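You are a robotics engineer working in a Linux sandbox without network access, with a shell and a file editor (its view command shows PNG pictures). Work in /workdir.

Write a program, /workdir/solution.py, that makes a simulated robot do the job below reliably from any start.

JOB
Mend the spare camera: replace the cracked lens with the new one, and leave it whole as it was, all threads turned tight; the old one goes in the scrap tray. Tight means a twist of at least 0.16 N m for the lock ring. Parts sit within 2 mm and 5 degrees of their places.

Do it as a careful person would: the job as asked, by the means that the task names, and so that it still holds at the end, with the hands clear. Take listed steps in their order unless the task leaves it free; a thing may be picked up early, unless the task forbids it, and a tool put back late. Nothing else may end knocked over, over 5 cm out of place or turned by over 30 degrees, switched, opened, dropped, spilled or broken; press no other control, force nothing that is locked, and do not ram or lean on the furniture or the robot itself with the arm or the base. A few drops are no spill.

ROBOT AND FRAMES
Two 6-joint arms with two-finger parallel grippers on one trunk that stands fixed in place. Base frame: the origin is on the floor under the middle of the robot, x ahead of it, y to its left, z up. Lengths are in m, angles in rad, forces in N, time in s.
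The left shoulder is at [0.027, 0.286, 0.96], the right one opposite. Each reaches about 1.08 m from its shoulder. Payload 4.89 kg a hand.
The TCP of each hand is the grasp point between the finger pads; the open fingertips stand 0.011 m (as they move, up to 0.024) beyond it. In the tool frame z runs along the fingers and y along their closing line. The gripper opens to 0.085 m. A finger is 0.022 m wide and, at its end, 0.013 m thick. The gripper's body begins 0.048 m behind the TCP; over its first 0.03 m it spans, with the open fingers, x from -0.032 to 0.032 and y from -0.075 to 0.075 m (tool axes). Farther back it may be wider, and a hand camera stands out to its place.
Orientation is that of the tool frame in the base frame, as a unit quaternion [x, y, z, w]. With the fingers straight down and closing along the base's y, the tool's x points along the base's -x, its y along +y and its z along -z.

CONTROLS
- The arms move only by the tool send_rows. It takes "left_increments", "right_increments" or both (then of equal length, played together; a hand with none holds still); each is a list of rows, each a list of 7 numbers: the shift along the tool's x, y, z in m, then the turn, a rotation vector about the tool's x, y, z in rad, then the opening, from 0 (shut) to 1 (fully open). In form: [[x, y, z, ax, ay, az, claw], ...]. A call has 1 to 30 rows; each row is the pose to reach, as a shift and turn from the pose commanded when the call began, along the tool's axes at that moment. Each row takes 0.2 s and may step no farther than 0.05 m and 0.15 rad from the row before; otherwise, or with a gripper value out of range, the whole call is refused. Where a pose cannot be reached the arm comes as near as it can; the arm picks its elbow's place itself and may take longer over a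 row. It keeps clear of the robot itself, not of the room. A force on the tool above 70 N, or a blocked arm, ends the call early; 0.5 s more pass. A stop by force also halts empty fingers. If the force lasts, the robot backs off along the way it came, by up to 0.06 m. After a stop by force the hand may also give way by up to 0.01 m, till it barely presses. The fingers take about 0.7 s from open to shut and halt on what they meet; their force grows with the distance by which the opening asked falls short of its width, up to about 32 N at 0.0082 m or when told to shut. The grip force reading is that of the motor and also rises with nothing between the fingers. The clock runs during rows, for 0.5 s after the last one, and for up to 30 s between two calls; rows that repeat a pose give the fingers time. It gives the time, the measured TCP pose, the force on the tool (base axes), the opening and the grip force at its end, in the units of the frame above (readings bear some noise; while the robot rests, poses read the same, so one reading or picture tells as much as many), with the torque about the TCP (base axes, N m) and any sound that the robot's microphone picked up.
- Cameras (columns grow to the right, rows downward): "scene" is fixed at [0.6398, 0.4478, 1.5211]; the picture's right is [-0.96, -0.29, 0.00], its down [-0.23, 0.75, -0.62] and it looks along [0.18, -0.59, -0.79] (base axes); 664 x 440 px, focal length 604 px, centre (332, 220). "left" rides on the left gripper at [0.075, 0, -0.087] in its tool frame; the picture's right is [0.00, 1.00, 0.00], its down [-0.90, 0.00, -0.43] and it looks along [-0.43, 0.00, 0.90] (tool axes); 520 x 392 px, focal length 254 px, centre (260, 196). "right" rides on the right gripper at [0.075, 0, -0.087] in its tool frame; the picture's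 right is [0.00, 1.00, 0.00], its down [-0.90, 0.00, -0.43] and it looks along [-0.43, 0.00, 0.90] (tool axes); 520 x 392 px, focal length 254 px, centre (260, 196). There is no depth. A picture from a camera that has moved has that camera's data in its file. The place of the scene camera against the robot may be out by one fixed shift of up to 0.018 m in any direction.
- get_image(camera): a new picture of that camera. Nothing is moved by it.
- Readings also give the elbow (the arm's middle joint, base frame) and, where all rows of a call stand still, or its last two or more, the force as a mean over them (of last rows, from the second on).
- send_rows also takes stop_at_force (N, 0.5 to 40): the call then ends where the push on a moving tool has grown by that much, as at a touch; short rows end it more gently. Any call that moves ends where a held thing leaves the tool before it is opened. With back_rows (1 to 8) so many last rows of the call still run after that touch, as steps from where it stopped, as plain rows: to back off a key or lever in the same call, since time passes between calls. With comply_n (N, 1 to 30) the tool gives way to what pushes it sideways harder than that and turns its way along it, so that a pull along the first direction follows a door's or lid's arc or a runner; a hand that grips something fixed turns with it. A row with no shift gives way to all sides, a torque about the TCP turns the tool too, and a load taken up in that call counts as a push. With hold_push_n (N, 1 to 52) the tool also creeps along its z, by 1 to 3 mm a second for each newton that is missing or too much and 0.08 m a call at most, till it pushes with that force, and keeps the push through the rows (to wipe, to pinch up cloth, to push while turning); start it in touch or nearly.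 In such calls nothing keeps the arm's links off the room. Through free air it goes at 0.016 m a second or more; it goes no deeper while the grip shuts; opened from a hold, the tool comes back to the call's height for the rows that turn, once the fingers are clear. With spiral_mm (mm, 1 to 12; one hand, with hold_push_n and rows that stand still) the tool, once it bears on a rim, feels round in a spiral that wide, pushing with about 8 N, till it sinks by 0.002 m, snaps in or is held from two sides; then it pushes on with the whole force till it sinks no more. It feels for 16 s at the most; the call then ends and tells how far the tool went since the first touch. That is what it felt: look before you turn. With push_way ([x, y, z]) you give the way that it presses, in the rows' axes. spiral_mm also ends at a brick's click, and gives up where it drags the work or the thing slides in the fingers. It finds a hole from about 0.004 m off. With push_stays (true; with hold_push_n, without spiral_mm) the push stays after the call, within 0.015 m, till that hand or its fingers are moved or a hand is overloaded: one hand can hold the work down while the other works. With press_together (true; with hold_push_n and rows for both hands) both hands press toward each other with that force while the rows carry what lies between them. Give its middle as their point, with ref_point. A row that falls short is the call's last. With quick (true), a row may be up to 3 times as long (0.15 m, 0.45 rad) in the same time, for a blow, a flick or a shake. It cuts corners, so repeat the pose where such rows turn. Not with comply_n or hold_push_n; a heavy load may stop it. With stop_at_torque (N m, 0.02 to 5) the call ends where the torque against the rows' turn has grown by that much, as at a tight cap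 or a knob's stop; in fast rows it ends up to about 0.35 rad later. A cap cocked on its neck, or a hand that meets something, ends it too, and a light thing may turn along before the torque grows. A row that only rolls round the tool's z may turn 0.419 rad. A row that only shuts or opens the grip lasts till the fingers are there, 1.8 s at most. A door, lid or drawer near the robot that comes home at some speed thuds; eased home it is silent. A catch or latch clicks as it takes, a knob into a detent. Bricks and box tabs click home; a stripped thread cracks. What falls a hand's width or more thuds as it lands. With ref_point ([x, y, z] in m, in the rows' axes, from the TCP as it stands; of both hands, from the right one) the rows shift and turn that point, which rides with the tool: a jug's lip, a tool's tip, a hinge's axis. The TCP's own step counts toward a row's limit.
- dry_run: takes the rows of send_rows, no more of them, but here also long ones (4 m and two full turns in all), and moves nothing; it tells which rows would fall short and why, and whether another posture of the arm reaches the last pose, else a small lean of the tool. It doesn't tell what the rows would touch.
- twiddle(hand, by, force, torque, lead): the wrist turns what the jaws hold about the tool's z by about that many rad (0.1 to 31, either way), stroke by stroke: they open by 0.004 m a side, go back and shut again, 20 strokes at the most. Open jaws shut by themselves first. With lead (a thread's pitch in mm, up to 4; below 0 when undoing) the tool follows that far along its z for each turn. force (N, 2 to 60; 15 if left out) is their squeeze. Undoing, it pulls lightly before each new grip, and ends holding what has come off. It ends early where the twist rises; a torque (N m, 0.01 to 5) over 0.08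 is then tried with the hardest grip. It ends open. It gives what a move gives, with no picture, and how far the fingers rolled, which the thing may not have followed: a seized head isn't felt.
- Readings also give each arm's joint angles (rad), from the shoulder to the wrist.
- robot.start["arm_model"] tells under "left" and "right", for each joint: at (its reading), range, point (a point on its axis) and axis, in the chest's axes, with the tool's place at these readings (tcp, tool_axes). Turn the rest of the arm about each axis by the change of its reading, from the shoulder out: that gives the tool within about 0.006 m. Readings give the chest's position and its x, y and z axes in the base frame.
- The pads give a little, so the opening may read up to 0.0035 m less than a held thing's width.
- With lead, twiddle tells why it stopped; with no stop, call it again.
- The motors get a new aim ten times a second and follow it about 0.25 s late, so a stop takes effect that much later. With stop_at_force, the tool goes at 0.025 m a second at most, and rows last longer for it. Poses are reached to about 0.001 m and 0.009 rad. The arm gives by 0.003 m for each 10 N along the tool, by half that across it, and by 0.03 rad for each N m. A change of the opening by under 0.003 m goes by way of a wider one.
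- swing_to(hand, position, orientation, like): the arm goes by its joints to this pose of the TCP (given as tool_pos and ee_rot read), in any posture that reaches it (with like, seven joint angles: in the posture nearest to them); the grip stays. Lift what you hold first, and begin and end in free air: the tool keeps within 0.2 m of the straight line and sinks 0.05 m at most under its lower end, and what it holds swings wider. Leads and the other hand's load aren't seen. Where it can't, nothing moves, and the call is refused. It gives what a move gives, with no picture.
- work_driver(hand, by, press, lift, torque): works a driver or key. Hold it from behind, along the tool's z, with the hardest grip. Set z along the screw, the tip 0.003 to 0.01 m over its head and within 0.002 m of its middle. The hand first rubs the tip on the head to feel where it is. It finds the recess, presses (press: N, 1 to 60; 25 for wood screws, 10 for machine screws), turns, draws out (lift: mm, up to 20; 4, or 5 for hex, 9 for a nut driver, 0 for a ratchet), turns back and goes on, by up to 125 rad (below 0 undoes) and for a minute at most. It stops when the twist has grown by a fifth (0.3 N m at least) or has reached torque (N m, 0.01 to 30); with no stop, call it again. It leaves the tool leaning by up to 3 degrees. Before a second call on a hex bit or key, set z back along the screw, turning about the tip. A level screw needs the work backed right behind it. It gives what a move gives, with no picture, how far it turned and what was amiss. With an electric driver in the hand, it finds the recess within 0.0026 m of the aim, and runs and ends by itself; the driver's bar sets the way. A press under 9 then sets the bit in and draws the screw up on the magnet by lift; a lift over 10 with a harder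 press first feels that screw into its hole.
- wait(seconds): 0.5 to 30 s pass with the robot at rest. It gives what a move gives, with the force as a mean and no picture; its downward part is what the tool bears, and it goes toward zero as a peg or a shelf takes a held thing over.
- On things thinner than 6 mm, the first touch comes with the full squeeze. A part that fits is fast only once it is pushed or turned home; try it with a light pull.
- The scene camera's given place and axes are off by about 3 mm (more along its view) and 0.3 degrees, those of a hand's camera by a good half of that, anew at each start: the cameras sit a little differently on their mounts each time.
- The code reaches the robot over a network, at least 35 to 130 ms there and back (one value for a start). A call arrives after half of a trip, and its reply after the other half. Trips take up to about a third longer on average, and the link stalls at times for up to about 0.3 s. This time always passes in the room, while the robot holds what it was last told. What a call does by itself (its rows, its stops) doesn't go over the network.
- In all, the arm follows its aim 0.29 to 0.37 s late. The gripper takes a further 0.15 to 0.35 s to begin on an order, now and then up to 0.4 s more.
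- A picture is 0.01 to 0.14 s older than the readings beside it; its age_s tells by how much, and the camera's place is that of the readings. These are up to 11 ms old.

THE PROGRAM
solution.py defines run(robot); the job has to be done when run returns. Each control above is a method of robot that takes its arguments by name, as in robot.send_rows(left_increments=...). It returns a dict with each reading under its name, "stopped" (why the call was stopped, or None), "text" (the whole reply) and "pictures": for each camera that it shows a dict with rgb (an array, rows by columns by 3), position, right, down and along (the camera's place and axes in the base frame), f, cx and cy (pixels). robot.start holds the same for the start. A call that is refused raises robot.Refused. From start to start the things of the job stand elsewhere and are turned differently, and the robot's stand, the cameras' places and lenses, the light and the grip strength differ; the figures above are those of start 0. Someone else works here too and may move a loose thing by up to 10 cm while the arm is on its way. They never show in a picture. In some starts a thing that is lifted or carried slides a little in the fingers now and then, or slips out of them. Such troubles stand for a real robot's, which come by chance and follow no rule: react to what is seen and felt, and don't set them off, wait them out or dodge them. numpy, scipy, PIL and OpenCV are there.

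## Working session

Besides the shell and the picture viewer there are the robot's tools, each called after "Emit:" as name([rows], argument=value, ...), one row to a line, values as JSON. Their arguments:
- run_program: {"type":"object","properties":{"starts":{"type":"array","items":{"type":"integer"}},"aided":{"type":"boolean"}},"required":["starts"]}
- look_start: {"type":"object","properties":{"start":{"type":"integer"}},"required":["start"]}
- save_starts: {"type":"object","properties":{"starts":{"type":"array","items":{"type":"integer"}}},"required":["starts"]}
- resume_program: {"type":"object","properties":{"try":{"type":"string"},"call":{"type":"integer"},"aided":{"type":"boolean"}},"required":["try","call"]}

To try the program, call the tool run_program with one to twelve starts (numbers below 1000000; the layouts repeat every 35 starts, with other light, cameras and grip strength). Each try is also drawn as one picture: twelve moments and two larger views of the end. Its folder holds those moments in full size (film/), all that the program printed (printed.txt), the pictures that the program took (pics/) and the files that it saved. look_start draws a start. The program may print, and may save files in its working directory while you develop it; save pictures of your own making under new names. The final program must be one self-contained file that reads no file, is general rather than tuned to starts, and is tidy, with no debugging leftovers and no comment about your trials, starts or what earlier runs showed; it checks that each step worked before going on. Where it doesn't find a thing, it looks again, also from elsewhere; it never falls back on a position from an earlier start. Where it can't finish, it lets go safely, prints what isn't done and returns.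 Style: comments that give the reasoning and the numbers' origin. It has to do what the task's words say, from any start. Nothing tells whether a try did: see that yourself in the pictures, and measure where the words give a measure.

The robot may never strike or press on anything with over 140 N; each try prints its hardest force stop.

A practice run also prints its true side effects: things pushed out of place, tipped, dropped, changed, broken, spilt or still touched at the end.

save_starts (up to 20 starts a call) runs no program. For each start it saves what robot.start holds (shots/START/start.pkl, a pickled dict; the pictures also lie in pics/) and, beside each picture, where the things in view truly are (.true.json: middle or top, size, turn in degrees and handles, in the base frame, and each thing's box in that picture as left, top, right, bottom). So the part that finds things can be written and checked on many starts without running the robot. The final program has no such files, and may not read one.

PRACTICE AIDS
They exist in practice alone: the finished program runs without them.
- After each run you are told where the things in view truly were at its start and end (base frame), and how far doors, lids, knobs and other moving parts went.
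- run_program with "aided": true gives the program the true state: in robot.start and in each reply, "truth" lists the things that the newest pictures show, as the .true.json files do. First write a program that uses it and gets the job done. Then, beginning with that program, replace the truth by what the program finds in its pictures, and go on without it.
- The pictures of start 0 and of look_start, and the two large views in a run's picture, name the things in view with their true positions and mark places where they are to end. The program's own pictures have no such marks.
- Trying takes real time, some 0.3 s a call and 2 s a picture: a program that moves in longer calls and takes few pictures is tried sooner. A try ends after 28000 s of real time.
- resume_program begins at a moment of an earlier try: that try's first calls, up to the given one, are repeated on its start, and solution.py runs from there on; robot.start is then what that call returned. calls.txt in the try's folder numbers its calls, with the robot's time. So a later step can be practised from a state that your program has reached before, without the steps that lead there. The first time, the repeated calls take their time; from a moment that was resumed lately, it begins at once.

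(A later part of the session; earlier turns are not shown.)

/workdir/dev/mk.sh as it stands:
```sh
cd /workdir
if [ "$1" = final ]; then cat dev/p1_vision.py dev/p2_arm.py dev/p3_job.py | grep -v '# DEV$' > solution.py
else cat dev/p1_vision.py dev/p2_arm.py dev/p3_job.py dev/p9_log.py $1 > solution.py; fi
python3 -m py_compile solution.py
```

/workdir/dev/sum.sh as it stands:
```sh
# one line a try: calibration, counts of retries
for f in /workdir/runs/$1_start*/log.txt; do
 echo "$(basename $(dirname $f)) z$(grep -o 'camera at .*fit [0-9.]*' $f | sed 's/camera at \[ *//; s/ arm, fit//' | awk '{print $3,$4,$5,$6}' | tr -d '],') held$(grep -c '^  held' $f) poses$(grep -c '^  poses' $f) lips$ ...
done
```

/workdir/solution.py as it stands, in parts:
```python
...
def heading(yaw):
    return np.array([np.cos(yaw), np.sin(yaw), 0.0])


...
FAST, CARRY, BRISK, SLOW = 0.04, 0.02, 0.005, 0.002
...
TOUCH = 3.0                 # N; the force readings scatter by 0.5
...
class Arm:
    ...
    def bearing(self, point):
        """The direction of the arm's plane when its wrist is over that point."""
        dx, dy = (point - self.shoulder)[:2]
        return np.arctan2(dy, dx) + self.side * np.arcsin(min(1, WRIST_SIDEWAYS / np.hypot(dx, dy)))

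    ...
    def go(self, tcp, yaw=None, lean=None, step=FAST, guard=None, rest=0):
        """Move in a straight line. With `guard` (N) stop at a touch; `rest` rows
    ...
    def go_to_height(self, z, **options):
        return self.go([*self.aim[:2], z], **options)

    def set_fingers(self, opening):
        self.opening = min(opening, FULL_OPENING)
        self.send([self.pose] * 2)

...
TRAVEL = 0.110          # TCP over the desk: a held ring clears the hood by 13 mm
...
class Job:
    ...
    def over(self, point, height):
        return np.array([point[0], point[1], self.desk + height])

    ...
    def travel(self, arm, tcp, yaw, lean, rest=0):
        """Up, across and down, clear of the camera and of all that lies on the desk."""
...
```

```bash
cd /workdir && bash dev/sum.sh 029; grep -l "slipped" runs/029_start*/log.txt; grep -h "^#[0-9]* tw" runs/029_start8[2-5]/log.txt | cut -c1-330
```

```text
029_start82 z0.7498 right 0.80  held3 poses5 lips3 sp1 oncam:1./0.13 1./0.21 -0.2/0.88 -0.8/1.0 -0.3/0.69 -1.3/0.75 -0.4/0.64 
029_start83 z0.7501 right 0.81  held3 poses4 lips4 sp0 oncam:0.2/0.88 -1./1.0 -0./0.7 -0.7/0.73 -0.1/0.66 
029_start84 z0.7496 right 0.82  held3 poses4 lips4 sp1 oncam:-0.4/0.87 -1.2/0.97 -0.1/0.7 -0.9/0.73 -0.5/0.66 
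029_start85 z0.7496 right 0.84  held3 poses5 lips4 sp1 oncam:-0.7/0.9 -0.8/0.99 0./0.0 0./0.0 -1.1/1.0 -0.2/0.69 -1.2/0.76 -0.2/0.65 
029_start86 z0.7509 right 0.83  held3 poses5 lips6 sp1 oncam:-0.6/0.88 -0.7/0.99 -0.4/0.68 -1.2/0.71 -0.5/0.65 
029_start87 z0.7497 right 0.85  held3 poses4 lips6 sp1 oncam:-0.4/0.92 -1.2/1.0 -0.8/0.68 -1.5/0.75 -0.3/0.64 
029_start88 z0.7496 right 0.87  held3 poses5 lips4 sp1 oncam:-2.1/0.19 3.6/0.18 0./0.93 -0.9/1.0 0.1/0.7 -1.2/0.74 -0.2/0.64 
029_start89 z0.7494 right 0.86  held3 poses4 lips4 sp1 oncam:0.4/0.9 -0.6/1.0 -0.2/0.69 -1.1/0.75 0.2/0.65 
029_start90 z0.7503 right 0.84  held3 poses5 lips4 sp1 oncam:0.3/0.9 0./0.0 0./0.0 -0.4/0.88 -1.1/0.99 -0.4/0.68 -1.3/0.75 -0.3/0.65 
029_start91 z0.7498 right 0.86  held3 poses4 lips4 sp1 oncam:0.1/0.91 -0.6/1.0 0.1/0.69 -0.8/0.76 0./0.65 
029_start92 z0.7491 right 0.77  held3 poses4 lips3 sp2 oncam:-0.3/0.93 -1.4/0.99 -0.5/0.68 -1.1/0.75 -0.4/0.65 
029_start93 z0.7496 right 0.83  held3 poses4 lips3 sp1 oncam:0.1/0.93 -1.1/1.0 -0.5/0.68 -2.3/0.74 -0.2/0.65 
#37 tw r t124 829.9,-140.4,817.7 F-0,-0,-1 w74.0 by-31 torque0.6000000000000001 fingers rolled: -15.359 | strokes: 6
#38 tw r t158 829.3,-140.1,823.8 F-0,1,0 w49.8 by-31 torque0.6000000000000001 fingers rolled: -6.283 | strokes: 3 | stopped: it has come off its thread and is still held
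#153 tw r t436 829.9,-140.2,814.6 F-1,0,-0 w74.2 by31.0 torque0.4 fingers rolled: 18.151 | strokes: 7
#154 tw r t462 829.8,-140.2,815.3 F0,-1,0 w74.2 by12.849 torque0.4 fingers rolled: 0.681 | strokes: 2 | stopped: the twist at the wrist rose to the torque asked for
#37 tw r t126 780.3,-40.2,818.9 F-0,-1,-0 w73.9 by-31 torque0.6000000000000001 fingers rolled: -15.533 | strokes: 6
#38 tw r t160 780.1,-40.1,825.4 F-0,-1,-0 w49.9 by-31 torque0.6000000000000001 fingers rolled: -6.283 | strokes: 3 | stopped: it has come off its thread and is still held
#141 tw r t412 779.7,-40.1,816.3 F-1,-0,0 w74.3 by31.0 torque0.4 fingers rolled: 17.977 | strokes: 7
#142 tw r t437 779.8,-40.1,816.2 F-0,-0,-1 w74.3 by13.023 torque0.4 fingers rolled: 0.663 | strokes: 2 | stopped: the twist at the wrist rose to the torque asked for
#37 tw r t125 829.9,-140.4,818.8 F1,0,0 w74.1 by-31 torque0.6000000000000001 fingers rolled: -15.359 | strokes: 6
#38 tw r t158 829.9,-139.7,825.8 F-0,-0,0 w49.7 by-31 torque0.6000000000000001 fingers rolled: -6.283 | strokes: 3 | stopped: it has come off its thread and is still held
#142 tw r t411 829.8,-140.3,813.6 F-0,-1,0 w74.1 by31.0 torque0.4 fingers rolled: 18.151 | strokes: 7
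#143 tw r t436 829.9,-140.4,814.1 F0,-0,0 w74.7 by12.849 torque0.4 fingers rolled: 0.506 | strokes: 2 | stopped: the twist at the wrist rose to the torque asked for
#37 tw r t128 880.1,-39.4,816.7 F0,-0,-0 w73.9 by-31 torque0.6000000000000001 fingers rolled: -15.533 | strokes: 6
#38 tw r t163 879.7,-40.6,822.9 F0,1,0 w49.9 by-31 torque0.6000000000000001 fingers rolled: -6.283 | strokes: 3 | stopped: it has come off its thread and is still held
#159 tw r t458 880.2,-39.7,813.5 F-1,-0,0 w73.6 by31.0 torque0.4 fingers rolled: 17.977 | strokes: 7
#160 tw r t484 880.1,-39.8,813.6 F-0,-0,-0 w73.6 by13.023 torque0.4 fingers rolled: 0.663 | strokes: 2 | stopped: the twist at the wrist rose to the torque asked for
```

View /workdir/runs/029_start91/film.png

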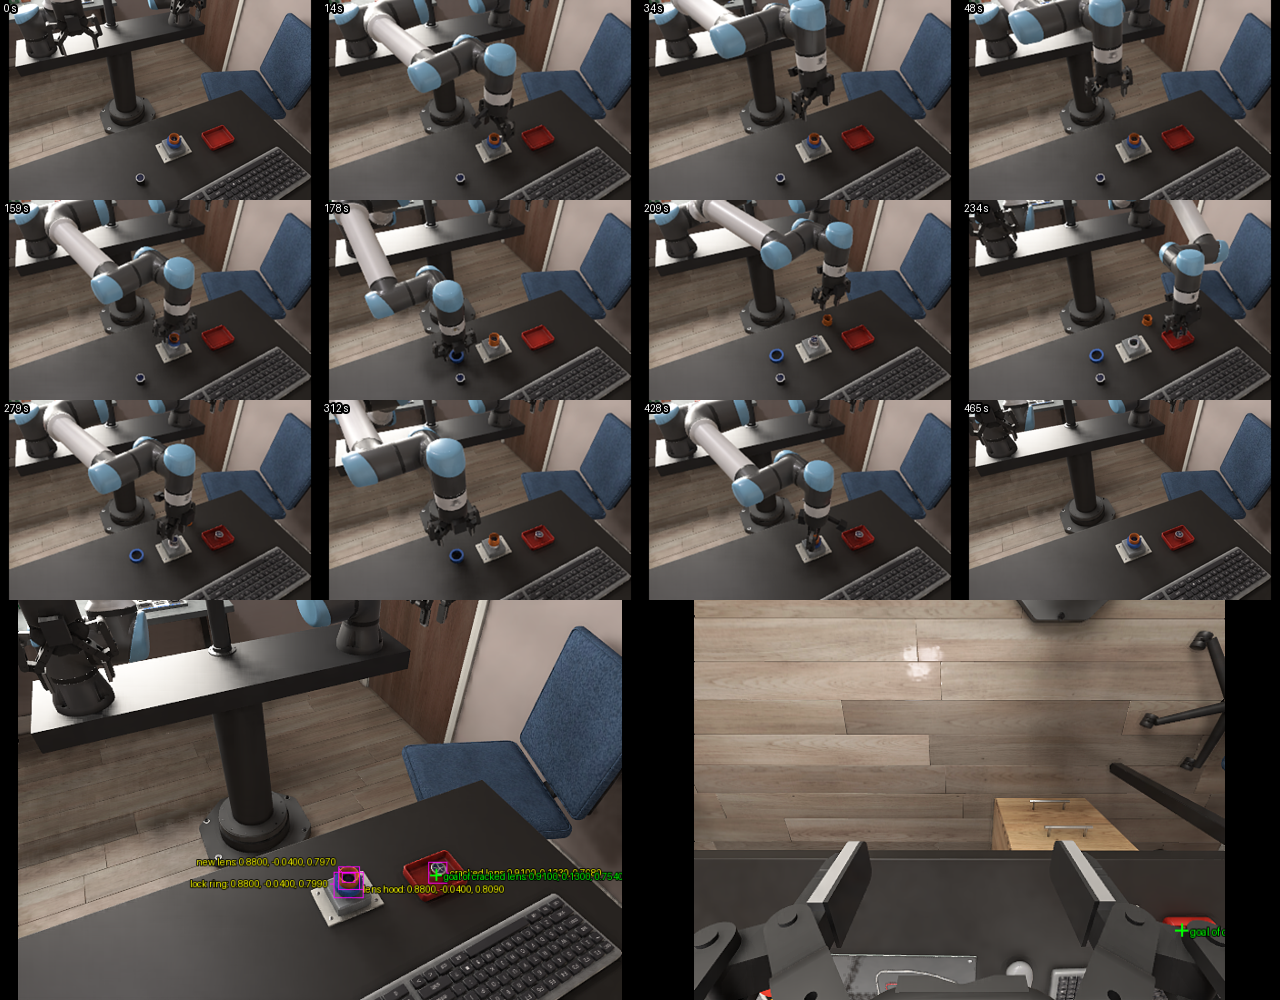

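```bash
cd /workdir && cp solution.py dev/good_029.py && cat > dev/t14.py <<'EOF'

# injected trouble while seating: the part is let go just above the camera, a little off its axis
_seat = Job.seat
_st = {'n': 0, 'rng': None}
def _bad_seat(self, arm):
    rng = _st['rng'] = _st['rng'] or np.random.default_rng(int(abs(self.base[0]) * 1e7))
    part = arm.held
    if _st['n'] < 2 and rng.random() < 0.55:
        _st['n'] += 1
        yaw = arm.bearing(self.base) if arm.lean > 0.02 else 0.0
        off = heading(rng.uniform(0, 6.28)) * rng.uniform(0.002, 0.010)
        self.travel(arm, self.over(self.base + off, TRAVEL), yaw, arm.lean)
        arm.go(self.over(self.base + off, part.entry + part.grip + 0.003), step=BRISK, guard=TOUCH)
        arm.held = None
        arm.set_fingers(0.085)
        arm.go_to_height(self.desk + TRAVEL, step=0.01)
        arm.set_fingers(0.0)
        self.robot.wait(seconds=2)
        t = [x for x in self.robot.r.get_image(camera='scene')['truth'] + self.robot.r.get_image(camera=arm.hand)['truth'] if x['name'] == part.name]
        print('DROP', part.name, 'from', (off * 1e3).round().tolist(), 'to', (((np.array(t[0]['centre']) - self.base) * 1e3).round().tolist(), t[0]['tilt']) if t else None)
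        raise Dropped
    return _seat(self, arm)
Job.seat = _bad_seat
_init = Job.__init__
def _init2(self, robot):
    _init(self, robot); _st.update(n=0, rng=None)
Job.__init__ = _init2
_print0 = print
def print(*a):
    if 'slipped out' in str(a[0]): a = ('  ' + a[0],)
    _print0(*a)
EOF
bash dev/mk.sh dev/t14.py
```

```text
(no output)
```

Emit:
run_program(starts=[0,3,7,10,14,17,21,24,27,29,31,33], aided=true)

```text
start 0: the program ran to its end; ended at 710 s after 310 calls; force stops 0; side effects: none; picture: runs/030_start0/film.png
truly, at the start (base frame, m): new lens middle [0.852, -0.151, 0.764], turned 141.0 degrees; lens hood middle [0.88, -0.04, 0.809], turned -90.0 degrees; lock ring middle [0.88, -0.04, 0.799], turned -90.0 degrees; cracked lens middle [0.88, -0.04, 0.797], turned -90.0 degrees; scrap tray top [0.91, 0.13, 0.754], turned -90.0 degrees
truly, at the end (base frame, m): new lens middle [0.88, -0.04, 0.797], turned 104.0 degrees; lens hood middle [0.88, -0.04, 0.809], turned -55.0 degrees; lock ring middle [0.88, -0.04, 0.799], turned -121.0 degrees; cracked lens middle [0.912, 0.132, 0.768], turned -69.0 degrees; scrap tray top [0.91, 0.13, 0.754], turned -90.0 degrees
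DROP lens hood from [-1.0, 6.0, 0.0] to ([-84.0, 109.0, 28.0], 62)

start 3: the program ran to its end; ended at 532 s after 195 calls; force stops 0; side effects: none; picture: runs/030_start3/film.png
truly, at the start (base frame, m): new lens middle [0.825, -0.205, 0.764], turned 8.0 degrees; lens hood middle [0.88, -0.09, 0.809], turned -90.0 degrees; lock ring middle [0.88, -0.09, 0.799], turned -90.0 degrees; cracked lens middle [0.88, -0.09, 0.797], turned -90.0 degrees; scrap tray top [0.91, 0.08, 0.754], turned -90.0 degrees; scrap tray middle [0.91, 0.08, 0.761], turned -90.0 degrees
truly, at the end (base frame, m): new lens middle [0.88, -0.09, 0.797], turned -7.0 degrees; lens hood middle [0.88, -0.09, 0.809], turned -96.0 degrees; lock ring middle [0.88, -0.09, 0.799], turned -81.0 degrees; cracked lens middle [0.91, 0.082, 0.768], turned -84.0 degrees; scrap tray top [0.91, 0.08, 0.754], turned -90.0 degrees
DROP new lens from [-10.0, 3.0, 0.0] to ([-10.0, 2.0, 60.0], 0)
DROP new lens from [0.0, -3.0, 0.0] to ([-10.0, -3.0, 60.0], 0)

start 7: the program ran to its end; ended at 328 s after 136 calls; force stops 0; side effects: none; picture: runs/030_start7/film.png
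truly, at the start (base frame, m): new lens middle [0.817, -0.261, 0.764], turned -29.0 degrees; lens hood middle [0.88, -0.14, 0.809], turned -90.0 degrees; lock ring middle [0.88, -0.14, 0.799], turned -90.0 degrees; cracked lens middle [0.88, -0.14, 0.797], turned -90.0 degrees; scrap tray top [0.792, -0.097, 0.757], turned 32.0 degrees; scrap tray middle [0.792, -0.097, 0.764], turned 32.0 degrees
truly, at the end (base frame, m): new lens middle [0.884, -0.142, 0.804], turned -55.0 degrees; lens hood middle [0.826, 0.04, 0.764], turned -91.0 degrees; lock ring middle [0.91, -0.272, 0.757], turned -90.0 degrees; cracked lens middle [0.794, -0.096, 0.771], turned -146.0 degrees; scrap tray top [0.792, -0.097, 0.757], turned 32.0 degrees
DROP new lens from [-4.0, 2.0, 0.0] to ([4.0, -2.0, 54.0], 53)
Stopped: the new lens was not found. Not done: put in the new lens; put the hood back; put the lock ring back; tighten the lock ring; see that the cracked lens is in the tray

start 10: the program ran to its end; ended at 718 s after 284 calls; force stops 0; side effects: none; picture: runs/030_start10/film.png
truly, at the start (base frame, m): new lens middle [0.888, -0.249, 0.764], turned -157.0 degrees; lens hood middle [0.83, -0.04, 0.809], turned -90.0 degrees; lock ring middle [0.83, -0.04, 0.799], turned -90.0 degrees; cracked lens middle [0.83, -0.04, 0.797], turned -90.0 degrees; scrap tray top [0.86, 0.13, 0.754], turned -90.0 degrees
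truly, at the end (base frame, m): new lens middle [0.83, -0.04, 0.797], turned -147.0 degrees; lens hood middle [0.83, -0.04, 0.809], turned -106.0 degrees; lock ring middle [0.83, -0.04, 0.799], turned 38.0 degrees; cracked lens middle [0.861, 0.132, 0.768], turned -90.0 degrees; scrap tray top [0.86, 0.13, 0.754], turned -90.0 degrees
DROP lock ring from [-2.0, 1.0, 0.0] to ([-2.0, 1.0, 69.0], 24)
DROP lock ring from [4.0, -6.0, 0.0] to ([4.0, -2.0, 68.0], 34)

start 14: the program ran to its end; ended at 770 s after 356 calls; force stops 0; side effects: none; picture: runs/030_start14/film.png
truly, at the start (base frame, m): new lens middle [0.933, -0.211, 0.764], turned -67.0 degrees; lens hood middle [0.83, -0.14, 0.809], turned -90.0 degrees; lock ring middle [0.83, -0.14, 0.799], turned -90.0 degrees; cracked lens middle [0.83, -0.14, 0.797], turned -90.0 degrees; scrap tray top [0.86, 0.03, 0.754], turned -90.0 degrees
truly, at the end (base frame, m): new lens middle [0.83, -0.14, 0.797], turned -64.0 degrees; lens hood middle [0.83, -0.14, 0.809], turned -54.0 degrees; lock ring middle [0.83, -0.14, 0.799], turned 103.0 degrees; cracked lens middle [0.861, 0.032, 0.768], turned -95.0 degrees; scrap tray top [0.86, 0.03, 0.754], turned -90.0 degrees
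DROP lock ring from [4.0, 5.0, 0.0] to ([-1.0, 12.0, 74.0], 33)
DROP lock ring from [8.0, -5.0, 0.0] to ([45.0, -33.0, 25.0], 132)

start 17: the program ran to its end; ended at 446 s after 149 calls; force stops 0; side effects: none; picture: runs/030_start17/film.png
truly, at the start (base frame, m): new lens middle [0.84, -0.314, 0.764], turned -169.0 degrees; lens hood middle [0.83, -0.09, 0.809], turned -90.0 degrees; lock ring middle [0.83, -0.09, 0.799], turned -90.0 degrees; cracked lens middle [0.83, -0.09, 0.797], turned -90.0 degrees; scrap tray top [0.86, 0.08, 0.754], turned -90.0 degrees; scrap tray middle [0.86, 0.08, 0.761], turned -90.0 degrees
truly, at the end (base frame, m): new lens middle [0.83, -0.09, 0.797], turned -168.0 degrees; lens hood middle [0.83, -0.09, 0.809], turned -86.0 degrees; lock ring middle [0.83, -0.09, 0.799], turned -108.0 degrees; cracked lens middle [0.86, 0.08, 0.768], turned -84.0 degrees; scrap tray top [0.86, 0.08, 0.754], turned -90.0 degrees

start 21: the program ran to its end; ended at 739 s after 290 calls; force stops 0; side effects: none; picture: runs/030_start21/film.png
truly, at the start (base frame, m): new lens middle [0.946, -0.192, 0.764], turned -82.0 degrees; lens hood middle [0.88, -0.04, 0.809], turned -90.0 degrees; lock ring middle [0.88, -0.04, 0.799], turned -90.0 degrees; cracked lens middle [0.88, -0.04, 0.797], turned -90.0 degrees; scrap tray top [0.91, 0.13, 0.754], turned -90.0 degrees; scrap tray middle [0.91, 0.13, 0.761], turned -90.0 degrees
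truly, at the end (base frame, m): new lens middle [0.88, -0.04, 0.797], turned -51.0 degrees; lens hood middle [0.88, -0.041, 0.809], turned -92.0 degrees; lock ring middle [0.88, -0.04, 0.799], turned -96.0 degrees; cracked lens middle [0.908, 0.132, 0.768], turned -3.0 degrees; scrap tray top [0.91, 0.13, 0.754], turned -90.0 degrees
DROP new lens from [2.0, -9.0, 0.0] to ([-2.0, -8.0, 60.0], 0)
DROP new lens from [-2.0, -5.0, 0.0] to ([0.0, 1.0, 53.0], 11)

start 24: the program ran to its end; ended at 713 s after 308 calls; force stops 0; side effects: none; picture: runs/030_start24/film.png
truly, at the start (base frame, m): new lens middle [0.883, -0.111, 0.764], turned -40.0 degrees; lens hood middle [0.78, -0.04, 0.809], turned -90.0 degrees; lock ring middle [0.78, -0.04, 0.799], turned -90.0 degrees; cracked lens middle [0.78, -0.04, 0.797], turned -90.0 degrees; scrap tray top [0.687, -0.004, 0.754], turned -105.0 degrees; scrap tray middle [0.687, -0.004, 0.761], turned -105.0 degrees
truly, at the end (base frame, m): new lens middle [0.78, -0.041, 0.797], turned -36.0 degrees; lens hood middle [0.78, -0.041, 0.809], turned -65.0 degrees; lock ring middle [0.78, -0.04, 0.799], turned 5.0 degrees; cracked lens middle [0.707, -0.006, 0.768], turned -89.0 degrees; scrap tray top [0.688, -0.006, 0.754], turned -105.0 degrees
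DROP new lens from [-0.0, -2.0, 0.0] to ([3.0, 2.0, 54.0], 22)
DROP lock ring from [4.0, 3.0, 0.0] to ([1.0, 7.0, 69.0], 41)

start 27: the program ran to its end; ended at 421 s after 174 calls; force stops 0; side effects: none; picture: runs/030_start27/film.png
truly, at the start (base frame, m): new lens middle [0.69, -0.063, 0.764], turned -109.0 degrees; lens hood middle [0.73, 0.06, 0.809], turned -90.0 degrees; lock ring middle [0.73, 0.06, 0.799], turned -90.0 degrees; cracked lens middle [0.73, 0.06, 0.797], turned -90.0 degrees; scrap tray top [0.694, 0.152, 0.757], turned -88.0 degrees; scrap tray middle [0.694, 0.152, 0.764], turned -88.0 degrees; computer mouse middle [0.92, -0.115, 0.769], turned -82.0 degrees; white wire middle [0.95, -0.35, 0.754]; red wire middle [0.988, -0.332, 0.754]; servo battery box middle [1.025, -0.145, 0.76], turned -90.0 degrees
truly, at the end (base frame, m): new lens middle [0.734, 0.061, 0.804], turned -99.0 degrees; lens hood middle [0.634, 0.054, 0.764], turned -90.0 degrees; lock ring middle [0.79, -0.066, 0.757], turned -98.0 degrees; cracked lens middle [0.7, 0.153, 0.771], turned -90.0 degrees; scrap tray top [0.694, 0.152, 0.757], turned -88.0 degrees; scrap tray middle [0.694, 0.152, 0.764], turned -88.0 degrees
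DROP new lens from [-2.0, -1.0, 0.0] to ([3.0, 1.0, 54.0], 20)
DROP new lens from [-4.0, 2.0, 0.0] to ([4.0, 1.0, 54.0], 49)
Stopped: the new lens was not found. Not done: put in the new lens; put the hood back; put the lock ring back; tighten the lock ring; see that the cracked lens is in the tray

start 29: the program ran to its end; ended at 1449 s after 883 calls; force stops 0; side effects: none; picture: runs/030_start29/film.png
truly, at the start (base frame, m): new lens middle [0.686, -0.184, 0.764], turned 111.0 degrees; lens hood middle [0.78, -0.09, 0.809], turned -90.0 degrees; lock ring middle [0.78, -0.09, 0.799], turned -90.0 degrees; cracked lens middle [0.78, -0.09, 0.797], turned -90.0 degrees; scrap tray top [0.81, 0.08, 0.754], turned -90.0 degrees; scrap tray middle [0.81, 0.08, 0.761], turned -90.0 degrees
truly, at the end (base frame, m): new lens middle [0.778, -0.094, 0.805], turned 61.0 degrees; lens hood middle [0.696, 0.024, 0.764], turned -90.0 degrees; lock ring middle [0.78, -0.221, 0.757], turned -90.0 degrees; cracked lens middle [0.811, 0.081, 0.768], turned -90.0 degrees; scrap tray top [0.81, 0.08, 0.754], turned -90.0 degrees
DROP new lens from [-3.0, 8.0, 0.0] to ([1.0, -3.0, 55.0], 57)
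Stopped: the new lens does not go on. Not done: put in the new lens; put the hood back; put the lock ring back; tighten the lock ring; see that the cracked lens is in the tray

start 31: the program ran to its end; ended at 328 s after 133 calls; force stops 0; side effects: none; picture: runs/030_start31/film.png
truly, at the start (base frame, m): new lens middle [0.925, -0.277, 0.764], turned -91.0 degrees; lens hood middle [0.88, -0.14, 0.809], turned -90.0 degrees; lock ring middle [0.88, -0.14, 0.799], turned -90.0 degrees; cracked lens middle [0.88, -0.14, 0.797], turned -90.0 degrees; scrap tray top [0.91, 0.03, 0.754], turned -90.0 degrees
truly, at the end (base frame, m): new lens middle [0.884, -0.139, 0.804], turned -100.0 degrees; lens hood middle [0.796, -0.027, 0.764], turned -91.0 degrees; lock ring middle [0.834, -0.267, 0.757], turned -72.0 degrees; cracked lens middle [0.912, 0.03, 0.768], turned -94.0 degrees; scrap tray top [0.91, 0.03, 0.754], turned -90.0 degrees
DROP new lens from [-6.0, -3.0, 0.0] to ([4.0, 2.0, 54.0], 48)
Stopped: the new lens was not found. Not done: put in the new lens; put the hood back; put the lock ring back; tighten the lock ring; see that the cracked lens is in the tray

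start 33: the program crashed; ended at 356 s after 148 calls; force stops 0; side effects: spare camera is still touched; picture: runs/030_start33/film.png
truly, at the start (base frame, m): new lens middle [0.775, -0.166, 0.764], turned -45.0 degrees; lens hood middle [0.83, -0.04, 0.809], turned -90.0 degrees; lock ring middle [0.83, -0.04, 0.799], turned -90.0 degrees; cracked lens middle [0.83, -0.04, 0.797], turned -90.0 degrees; scrap tray top [0.86, 0.13, 0.754], turned -90.0 degrees
truly, at the end (base frame, m): new lens middle [0.832, -0.044, 0.805], turned -56.0 degrees; lens hood middle [0.745, 0.073, 0.764], turned -91.0 degrees; lock ring middle [0.872, -0.172, 0.757], turned -89.0 degrees; cracked lens middle [0.861, 0.131, 0.768], turned -90.0 degrees; scrap tray top [0.86, 0.13, 0.754], turned -90.0 degrees; scrap tray middle [0.86, 0.13, 0.761], turned -90.0 degrees; keyboard middle [1.06, 0.09, 0.763], turned -87.0 degrees; computer mouse middle [1.02, -0.215, 0.769], turned -82.0 degrees; servo battery box middle [1.125, -0.245, 0.76], turned -90.0 degrees
DROP new lens from [-2.0, 3.0, 0.0] to ([2.0, -4.0, 55.0], 36)
Stopped: the new lens sticks on the camera. Not done: put in the new lens; put the hood back; put the lock ring back; tighten the lock ring; see that the cracked lens is in the tray
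Traceback (most recent call last):
  File "solution.py", line 1513, in leave
    self.lift(arm)
    ~~~~~~~~~^^^^^
  File "solution.py", line 1208, in lift
    raise Unfinished(f"the {arm.held.name} sticks on the camera")
<run_path>.Unfinished: the new lens sticks on the camera

During handling of the above exception, another exception occurred:

Traceback (most recent call last):
  File "solution.py", line 1573, in run
    _run(_Log(robot))
    ~~~~^^^^^^^^^^^^^
  File "solution.py", line 1532, in run
    job.leave()
    ~~~~~~~~~^^
  File "solution.py", line 1516, in leave
    arm.go_to_height(self.desk + FINGER_REACH, step=BRISK, guard=TOUCH)
    ~~~~~~~~~~~~~~~~^^^^^^^^^^^^^^^^^^^^^^^^^^^^^^^^^^^^^^^^^^^^^^^^^^^
  File "solution.py", line 729, in go_to_height
    return self.go([*self.aim[:2], z], **options)
           ~~~~~~~^^^^^^^^^^^^^^^^^^^^^^^^^^^^^^^
  File "solution.py", line 716, in go
    if not self.send(poses, **({"stop_at_force": guard} if guard else {})):
           ~~~~~~~~~^^^^^^^^^^^^^^^^^^^^^^^^^^^^^^^^^^^^^^^^^^^^^^^^^^^^^^
  File "solution.py", line 702, in send
    raise Dropped
<run_path>.Dropped
```

```bash
cd /workdir && for s in 33 21; do echo "=== $s"; awk '/^DROP/{f=1} f' runs/030_start$s/log.txt | grep -v "pic r *$" | cut -c1-210 | head -48; done
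```

```text
=== 33
DROP new lens from [-2.0, 3.0, 0.0] to ([2.0, -4.0, 55.0], 36)
  The new lens slipped out of the fingers.
#95 wa r t274 825.7,-35.8,859.9 F-0,0,-1 w0.0 seconds3 
#96 se r t275 827.9,-39.5,858.8 F1,0,-0 w84.5  
#97 pic r N[0.832,-0.044,0.805] t36 y-56.0
  on camera new lens [ 0.   0.2 -1.1] 0.055 0.31
#98 se r t279 827.8,-39.3,859.2 F0,-1,-1 w84.5  
  on camera new lens [ 0.1 -0.1  7.2] 0.139 0.23
#100 se r t283 828.2,-39.3,859.6 F-1,0,0 w84.5  
  on camera new lens [ 0.1  0.5 -1.8] 0.042 0.25
#102 se r t286 828.3,-39.3,859.3 F1,-0,-1 w84.5  
  on camera new lens [-0.  -0.2  7.2] 0.143 0.25
#104 se r t290 856.7,-34.7,908.6 F-0,-0,0 w84.5  
#106 se r t293 841.2,-34.4,959.0 F-0,-0,-0 w84.5  
#108 se r t295 744.5,-93.5,957.8 F-0,1,0 w84.5  
#110 se r t298 922.5,-198.4,958.6 F1,1,1 w84.5  
#112 se r t301 857.7,-50.1,955.4 F-0,0,-1 w84.5  
  poses new lens []
#114 se r t305 758.3,129.2,958.3 F-1,1,1 w84.5  
#116 se r t308 890.9,-4.0,957.0 F1,-0,-0 w84.5  
#118 se r t312 479.6,-360.6,1059.0 F-1,-0,1 w84.5  
#119 pic s 
#120 se r t317 841.9,-34.5,959.5 F0,-1,-0 w84.5  
#122 se r t320 745.6,-92.9,957.5 F-1,0,-0 w84.5  
#124 se r t323 923.1,-199.5,959.1 F1,-1,-1 w84.5  
#126 se r t328 759.6,129.6,958.6 F-0,0,-1 w84.5  
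#128 se r t331 891.6,-2.2,957.1 F0,0,-1 w84.5  
  fallen new lens [[0.8504, -0.0147, 0.75]]
#130 se r t333 841.6,-33.7,958.5 F-1,-0,0 w84.5  
#132 se r t335 744.4,-92.7,956.8 F0,0,1 w84.5  
#134 se r t337 864.4,-6.6,909.9 F-0,-0,-1 w84.5  
#136 se r t339 848.1,-13.2,858.7 F1,-0,1 w57.9  
#137 se r t341 848.5,-14.0,811.3 F-0,-1,0 w57.9 sf6.0 
#138 se r t344 848.5,-13.2,776.4 F-0,0,1 w57.9 sf3.0 
#139 se r t347 852.8,-11.9,778.0 F13,5,0 w42.7  
#140 se r t348 854.3,-10.8,778.8 F9,5,-1 w39.4 sf12 row 4: TOUCH
#141 se r t350 855.6,-9.9,779.2 F9,6,-1 w35.8 sf12 row 4: TOUCH
#142 se r t351 857.1,-8.7,779.9 F10,6,-2 w31.9 sf12 row 4: TOUCH
Stopped: the new lens sticks on the camera. Not done: put in the new lens; put the hood back; put the lock ring back; tighten the lock ring; see that the cracked lens is in the tray
#143 se r t352 858.0,-8.0,780.0 F8,5,-3 w29.1 sf12 row 4: TOUCH
#144 se r t354 859.7,-6.8,780.7 F10,6,-2 w25.2 sf12 row 4: TOUCH
#145 se r t355 860.9,-6.2,780.8 F7,4,-1 w22.6 sf12 row 4: TOUCH
#146 se r t356 862.9,-4.5,781.2 F8,6,-1 w17.6 sf3.0 row 1: TOUCH
=== 21
DROP new lens from [2.0, -9.0, 0.0] to ([-2.0, -8.0, 60.0], 0)
  The new lens slipped out of the fingers.
#152 wa r t411 880.7,-46.2,860.3 F0,-0,0 w0.0 seconds3 
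#153 se r t413 878.0,-38.1,859.7 F-0,0,0 w85.4  
#154 pic r N[0.878,-0.048,0.809] t0 y-108.0
  on camera new lens [-0.1 -0.1  1.5] 0.017 0.15
#155 se r t416 878.6,-38.2,859.8 F-1,-1,0 w85.4  
  on camera new lens [-1.4 -8.1 12.7] 0.016 0.64
#157 se r t420 878.1,-38.5,859.5 F-0,0,0 w85.4  
  on camera new lens [ 0.  -0.4  0.3] 0.035 0.14
#159 se r t424 878.8,-38.6,860.1 F-0,-0,-0 w85.4  
  on camera new lens [-0.1 -3.5 15.4] 0.185 0.58
#161 se r t427 887.5,-41.5,913.0 F1,0,1 w85.4  
  poses new lens [([0.877, -0.0476, 0.7957], 0.82), ([0.877, -0.0476, 0.7957], 0.82), ([0.8769, -0.0476, 0.7959], 0.82)]
#163 se r t433 875.7,-45.4,859.5 F0,0,1 w45.9  
#164 se r t434 875.7,-45.6,856.7 F-0,0,0 w45.9 sf6.0 
#166 se r t436 871.4,-44.2,834.1 F-0,-0,1 w45.9 sf3.0 
#168 se r t438 871.0,-44.9,860.3 F0,0,-0 w45.9  
#169 se r t441 878.9,-38.4,859.9 F-1,-1,1 w85.4  
  on camera new lens [ 0.  -0.3 -0.8] 0.03 0.12
#171 se r t445 878.9,-38.3,859.7 F0,0,-1 w85.4  
  on camera new lens [-1.9 -7.6 12.4] 0.006 0.65
#173 se r t449 878.8,-38.3,860.3 F0,1,1 w85.4  
  on camera new lens [ 0.1 -0.3  1.3] 0.018 0.14
#175 se r t452 879.0,-38.9,859.9 F-0,0,0 w85.4  
  on camera new lens [-0.9 -7.8 13.3] 0.039 0.53
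#177 se r t456 883.5,-43.3,959.5 F0,-0,-0 w85.4  
  poses new lens [([0.8792, -0.0479, 0.794], 0.84)]
#179 se r t461 878.5,-46.0,859.4 F0,0,-1 w46.2  
#180 se r t462 878.3,-45.6,855.4 F0,-0,-0 w46.2 sf6.0 
#182 se r t464 876.3,-44.7,833.8 F1,0,-1 w46.2 sf3.0 
#184 se r t467 876.3,-44.7,834.1 F0,0,1 w27.9  
#185 se r t469 875.8,-44.8,860.0 F-1,0,-0 w27.9 sf12 
#186 se r t471 876.6,-43.5,859.9 F-1,0,-1 w27.9  
#187 se r t473 876.4,-43.6,835.8 F-0,0,0 w27.9 sf3.0 
#188 se r t475 876.5,-43.5,836.1 F-0,0,0 w85.4  
#189 se r t476 876.3,-43.6,859.5 F-0,0,-0 w85.4  
#190 se r t478 876.3,-43.6,859.6 F0,-0,0 w0.0  
#191 wa r t481 876.3,-43.6,859.6 F-1,0,-0 w0.0 seconds2 
DROP new lens from [-2.0, -5.0, 0.0] to ([0.0, 1.0, 53.0], 11)
  The new lens slipped out of the fingers.
#192 wa r t485 876.3,-43.6,859.6 F-0,-0,0 w0.0 seconds3 
#193 se r t486 878.9,-38.5,860.0 F0,-1,0 w85.1  
#194 pic r N[0.88,-0.039,0.802] t11 y-51.0
  on camera new lens [-0.3  6.7 11.1] 0.281 0.34
#195 se r t490 879.3,-38.8,860.1 F0,-0,-1 w85.3  
  on camera new lens [-0.  -0.2 10.8] 0.183 0.32
#197 se r t494 878.9,-39.1,859.5 F1,0,-0 w85.3  
```

```bash
cd /workdir && for s in 7 27 29 31 33 24 21; do echo "$s: $(grep -A3 '^DROP new' runs/030_start$s/log.txt | grep 'pic' | cut -c1-80 | tr '\n' ' ')"; done; ls runs/030_start7/pics | tail -30 | tr '\n' ' '; cat dev/mont.py
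```

```text
7: 
27: 
29: 
31: 
33: 
24: 
21: 
126_right.json 126_right.png 128_right.json 128_right.png 130_right.json 130_right.png 133_right.json 133_right.png 135_right.json 135_right.png 137_right.json 137_right.png 139_scene.json 139_scene.png 141_right.json 141_right.png 143_right.json 143_right.png 145_right.json 145_right.png 147_right.json 147_right.png 149_right.json 149_right.png 152_right.json 152_right.png 154_right.json 154_right.png 156_right.json 156_right.png import sys
from PIL import Image, ImageDraw
out=sys.argv[1]; scale=float(sys.argv[2]); cols=int(sys.argv[3]); box=sys.argv[4]
fs=sys.argv[5:]
ims=[]
for f in fs:
    im=Image.open(f).convert('RGB')
    if box!='-': im=im.crop(tuple(map(int,box.split(','))))
    im=im.resize((int(im.width*scale),int(im.height*scale)),Image.BICUBIC)
    ImageDraw.Draw(im).text((3,3),'/'.join(f.split('/')[-3::2]),fill=(255,255,0))
    ims.append(im)
w=max(i.width for i in ims);h=max(i.height for i in ims)
W=Image.new('RGB',(w*cols,h*((len(ims)+cols-1)//cols)))
for i,im in enumerate(ims): W.paste(im,(w*(i%cols),h*(i//cols)))
W.save(out)
```

```bash
cd /workdir && for s in 7 27 29 31 33 24 21; do echo "$s: $(awk '/^DROP new/{f=5} f>0{print; f--}' runs/030_start$s/log.txt | grep 'pic' | cut -c1-80 | tr '\n' ' ')"; done; head -3 runs/030_start7/calls.txt; sed -n 92,104p runs/030_start33/calls.txt | cut -c1-100;  ls runs/030_start33/pics | grep png | tr '\n' ' '
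```

```text
7: #95 pic r N[0.884,-0.142,0.804] t53 y-55.0 
27: #95 pic r N[0.733,0.061,0.804] t20 y-104.0 #133 pic r N[0.734,0.061,0.804] t49 y-99.0 
29: #95 pic r N[0.781,-0.093,0.805] t57 y109.0 
31: #94 pic r N[0.884,-0.139,0.804] t48 y-100.0 
33: #97 pic r N[0.832,-0.044,0.805] t36 y-56.0 
24: #99 pic r N[0.783,-0.038,0.804] t22 y-30.0 
21: #154 pic r N[0.878,-0.048,0.809] t0 y-108.0 #194 pic r N[0.88,-0.039,0.802] t11 y-51.0 
1 2.7 s send_rows
2 5.8 s send_rows
3 5.8 s get_image
92 266.0 s send_rows
93 267.9 s send_rows
94 270.4 s wait
95 270.4 s get_image
96 270.5 s get_image
97 274.1 s wait
98 275.3 s send_rows
99 275.4 s get_image
100 279.0 s send_rows
101 279.0 s get_image
102 282.6 s send_rows
103 282.6 s get_image
104 286.2 s send_rows
000_left.png 000_right.png 000_scene.png 004_right.png 006_right.png 008_right.png 011_right.png 013_right.png 016_right.png 019_right.png 021_right.png 023_right.png 026_right.png 028_right.png 030_right.png 033_right.png 035_right.png 037_right.png 040_right.png 059_right.png 061_right.png 063_right.png 078_right.png 080_right.png 097_right.png 099_right.png 102_right.png 104_right.png 114_scene.png 115_right.png 118_right.png 120_right.png 122_right.png 125_right.png 127_right.png 129_right.png 131_right.png 133_right.png 136_right.png 138_right.png 140_right.png 142_scene.png 144_right.png 146_right.png 148_right.png 150_right.png 153_right.png 155_right.png 157_right.png 159_right.png 
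```

```bash
cd /workdir && f() { python3 - "$1" "$2" <<'EOF'
import sys,re,glob
s,n=sys.argv[1],int(sys.argv[2])
# proxy call n -> real picture: the k-th picture of the proxy, skipping the injected ones
lines=[l for l in open(f'runs/030_start{s}/log.txt')]
k=0
for l in lines:
    if l.startswith('DROP'): k+=2
    m=re.match(r'#(\d+) pic',l)
    if m:
        k+=1
        if int(m.group(1))==n: break
ps=sorted(p for p in glob.glob(f'runs/030_start{s}/pics/*.png') if '/000_' not in p)
print(ps[k-1],ps[k])
EOF
}
python3 dev/mont.py /tmp/m.png 2 4 180,100,340,260 $(f 7 95) $(f 27 95) $(f 27 133) $(f 29 95) $(f 31 94) $(f 33 97) $(f 24 99) $(f 21 194)
```

```text
(no output)
```

View /tmp/m.png

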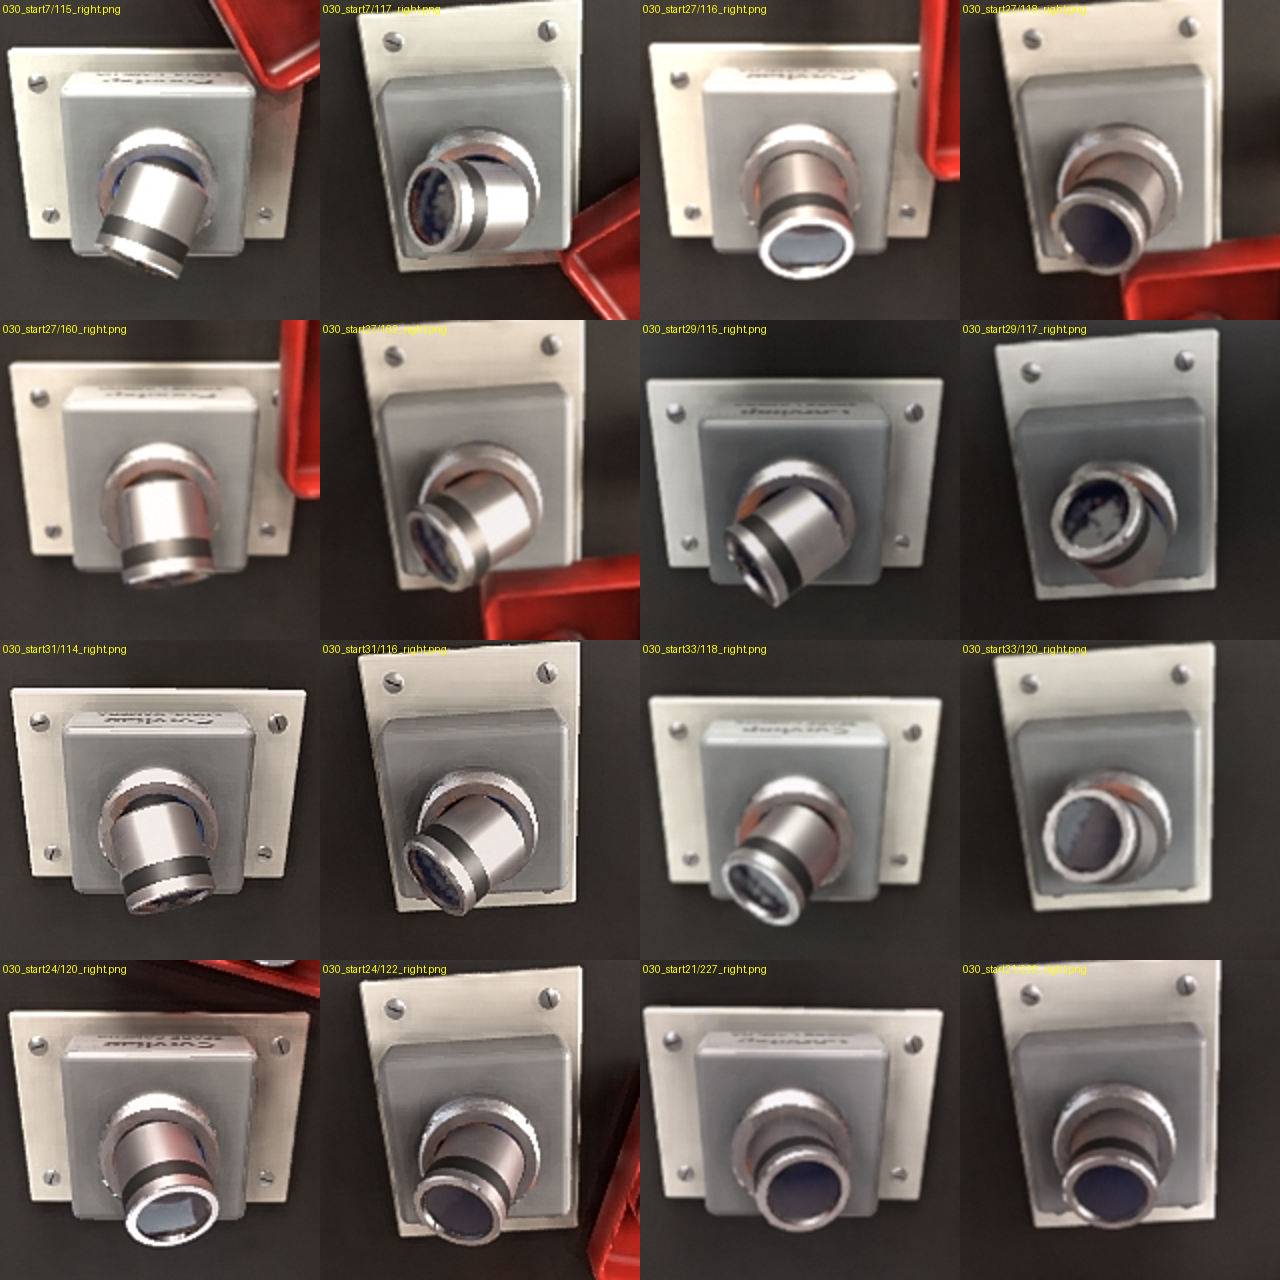

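```bash
cd /workdir && awk '/^DROP/{f=1} f' runs/030_start29/log.txt | grep -E "^  (fallen|poses|resting)|sf3|sf12|N\[" | cut -c1-170 | head -30; echo; for s in 24 27; do awk '/^DROP/{f=1} f' runs/030_start$s/log.txt | grep -E "^DROP|^  (fallen|poses|resting|held)|sf12|N\[" | cut -c1-170 | head -14; echo; done; for s in 7 27 29 31 33; do echo "$s: $(grep -n wait runs/030_start$s/calls.txt | tr '\n' ' ')"; done
```

```text
#95 pic r N[0.781,-0.093,0.805] t57 y109.0
  poses new lens []
  poses new lens []
  poses new lens []
  poses new lens []
  poses new lens []
  poses new lens []
  fallen new lens [[0.6987, -0.1644, 0.7499], [0.6888, -0.1571, 0.7499], [0.7804, -0.0569, 0.7809]]
#146 se r t356 693.0,-159.7,776.4 F0,0,0 w58.5 sf3.0 
  poses new lens []
  poses new lens []
  poses new lens []
  poses new lens []
  poses new lens []
  poses new lens []
  fallen new lens [[0.6986, -0.1645, 0.7499], [0.5805, -0.1915, 0.7499], [0.6889, -0.1568, 0.7499]]
#202 se r t443 693.2,-160.7,776.2 F-0,0,0 w58.1 sf3.0 
  poses new lens []
  poses new lens []
  poses new lens []
  poses new lens []
  poses new lens []
  poses new lens []
  fallen new lens [[0.6992, -0.1646, 0.7499], [0.5771, -0.1895, 0.7499], [0.7481, -0.1325, 0.7499], [0.6893, -0.1573, 0.7499], [0.7791, -0.0557, 0.7809]]
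#258 se r t528 779.3,-56.0,808.4 F0,-0,-0 w57.8 sf3.0 
  poses new lens []
  poses new lens []
  poses new lens []
  poses new lens []
  poses new lens []

DROP new lens from [-0.0, -2.0, 0.0] to ([3.0, 2.0, 54.0], 22)
#99 pic r N[0.783,-0.038,0.804] t22 y-30.0
  poses new lens [([0.7796, -0.0423, 0.7899], 0.84), ([0.7794, -0.0423, 0.7904], 0.84)]
  poses new lens [([0.7793, -0.0423, 0.7902], 0.88), ([0.7793, -0.0423, 0.7902], 0.88), ([0.7789, -0.0424, 0.7911], 0.88)]
  poses new lens [([0.7795, -0.042, 0.7894], 0.9), ([0.7792, -0.0422, 0.7901], 0.9)]
  poses new lens [([0.7788, -0.0423, 0.7909], 0.87), ([0.7788, -0.0423, 0.7909], 0.87), ([0.7784, -0.0425, 0.7917], 0.87)]
#164 se r t376 778.9,-41.5,859.1 F0,-0,-0 w28.0 sf12 
#171 pic r N[0.691,-0.149,0.764] t0 y-36.0
  resting new lens [ 0.69115726 -0.14849496  0.7498629 ] None
  poses new lens [([0.6909, -0.1497, 0.7499], 0.99)]
#188 pic r N[0.778,-0.04,0.835] t0 y-36.0 rel[-1.2,-0.4,-24.8]
  held new lens [-0.5 -0.4 -1.5] [-0.01   0.001  1.   ] 0.89
#194 pic r N[0.78,-0.04,0.797] t0 y-36.0
  poses lens hood [([0.7923, 0.0911, 0.7499], 0.87)]

DROP new lens from [-2.0, -1.0, 0.0] to ([3.0, 1.0, 54.0], 20)
#95 pic r N[0.733,0.061,0.804] t20 y-104.0
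  poses new lens [([0.7303, 0.0596, 0.7879], 0.97), ([0.7303, 0.0596, 0.7879], 0.97), ([0.73, 0.0596, 0.7883], 0.97)]
  poses new lens [([0.7308, 0.0598, 0.7874], 0.99), ([0.7308, 0.0598, 0.7874], 0.99), ([0.7304, 0.0598, 0.7882], 0.99)]
#124 se r t334 730.1,59.8,859.6 F-0,-1,-0 w28.0 sf12 
DROP new lens from [-4.0, 2.0, 0.0] to ([4.0, 1.0, 54.0], 49)
#133 pic r N[0.734,0.061,0.804] t49 y-99.0
  poses new lens []
  poses new lens []
  poses new lens []
  fallen new lens []

7: 92:92 256.6 s wait 95:95 260.2 s wait 
27: 92:92 269.8 s wait 95:95 273.9 s wait 132:132 345.2 s wait 135:135 349.1 s wait 
29: 92:92 268.9 s wait 95:95 272.7 s wait 818:818 1346.1 s wait 
31: 91:91 256.5 s wait 94:94 260.2 s wait 
33: 94:94 270.4 s wait 97:97 274.1 s wait 
```

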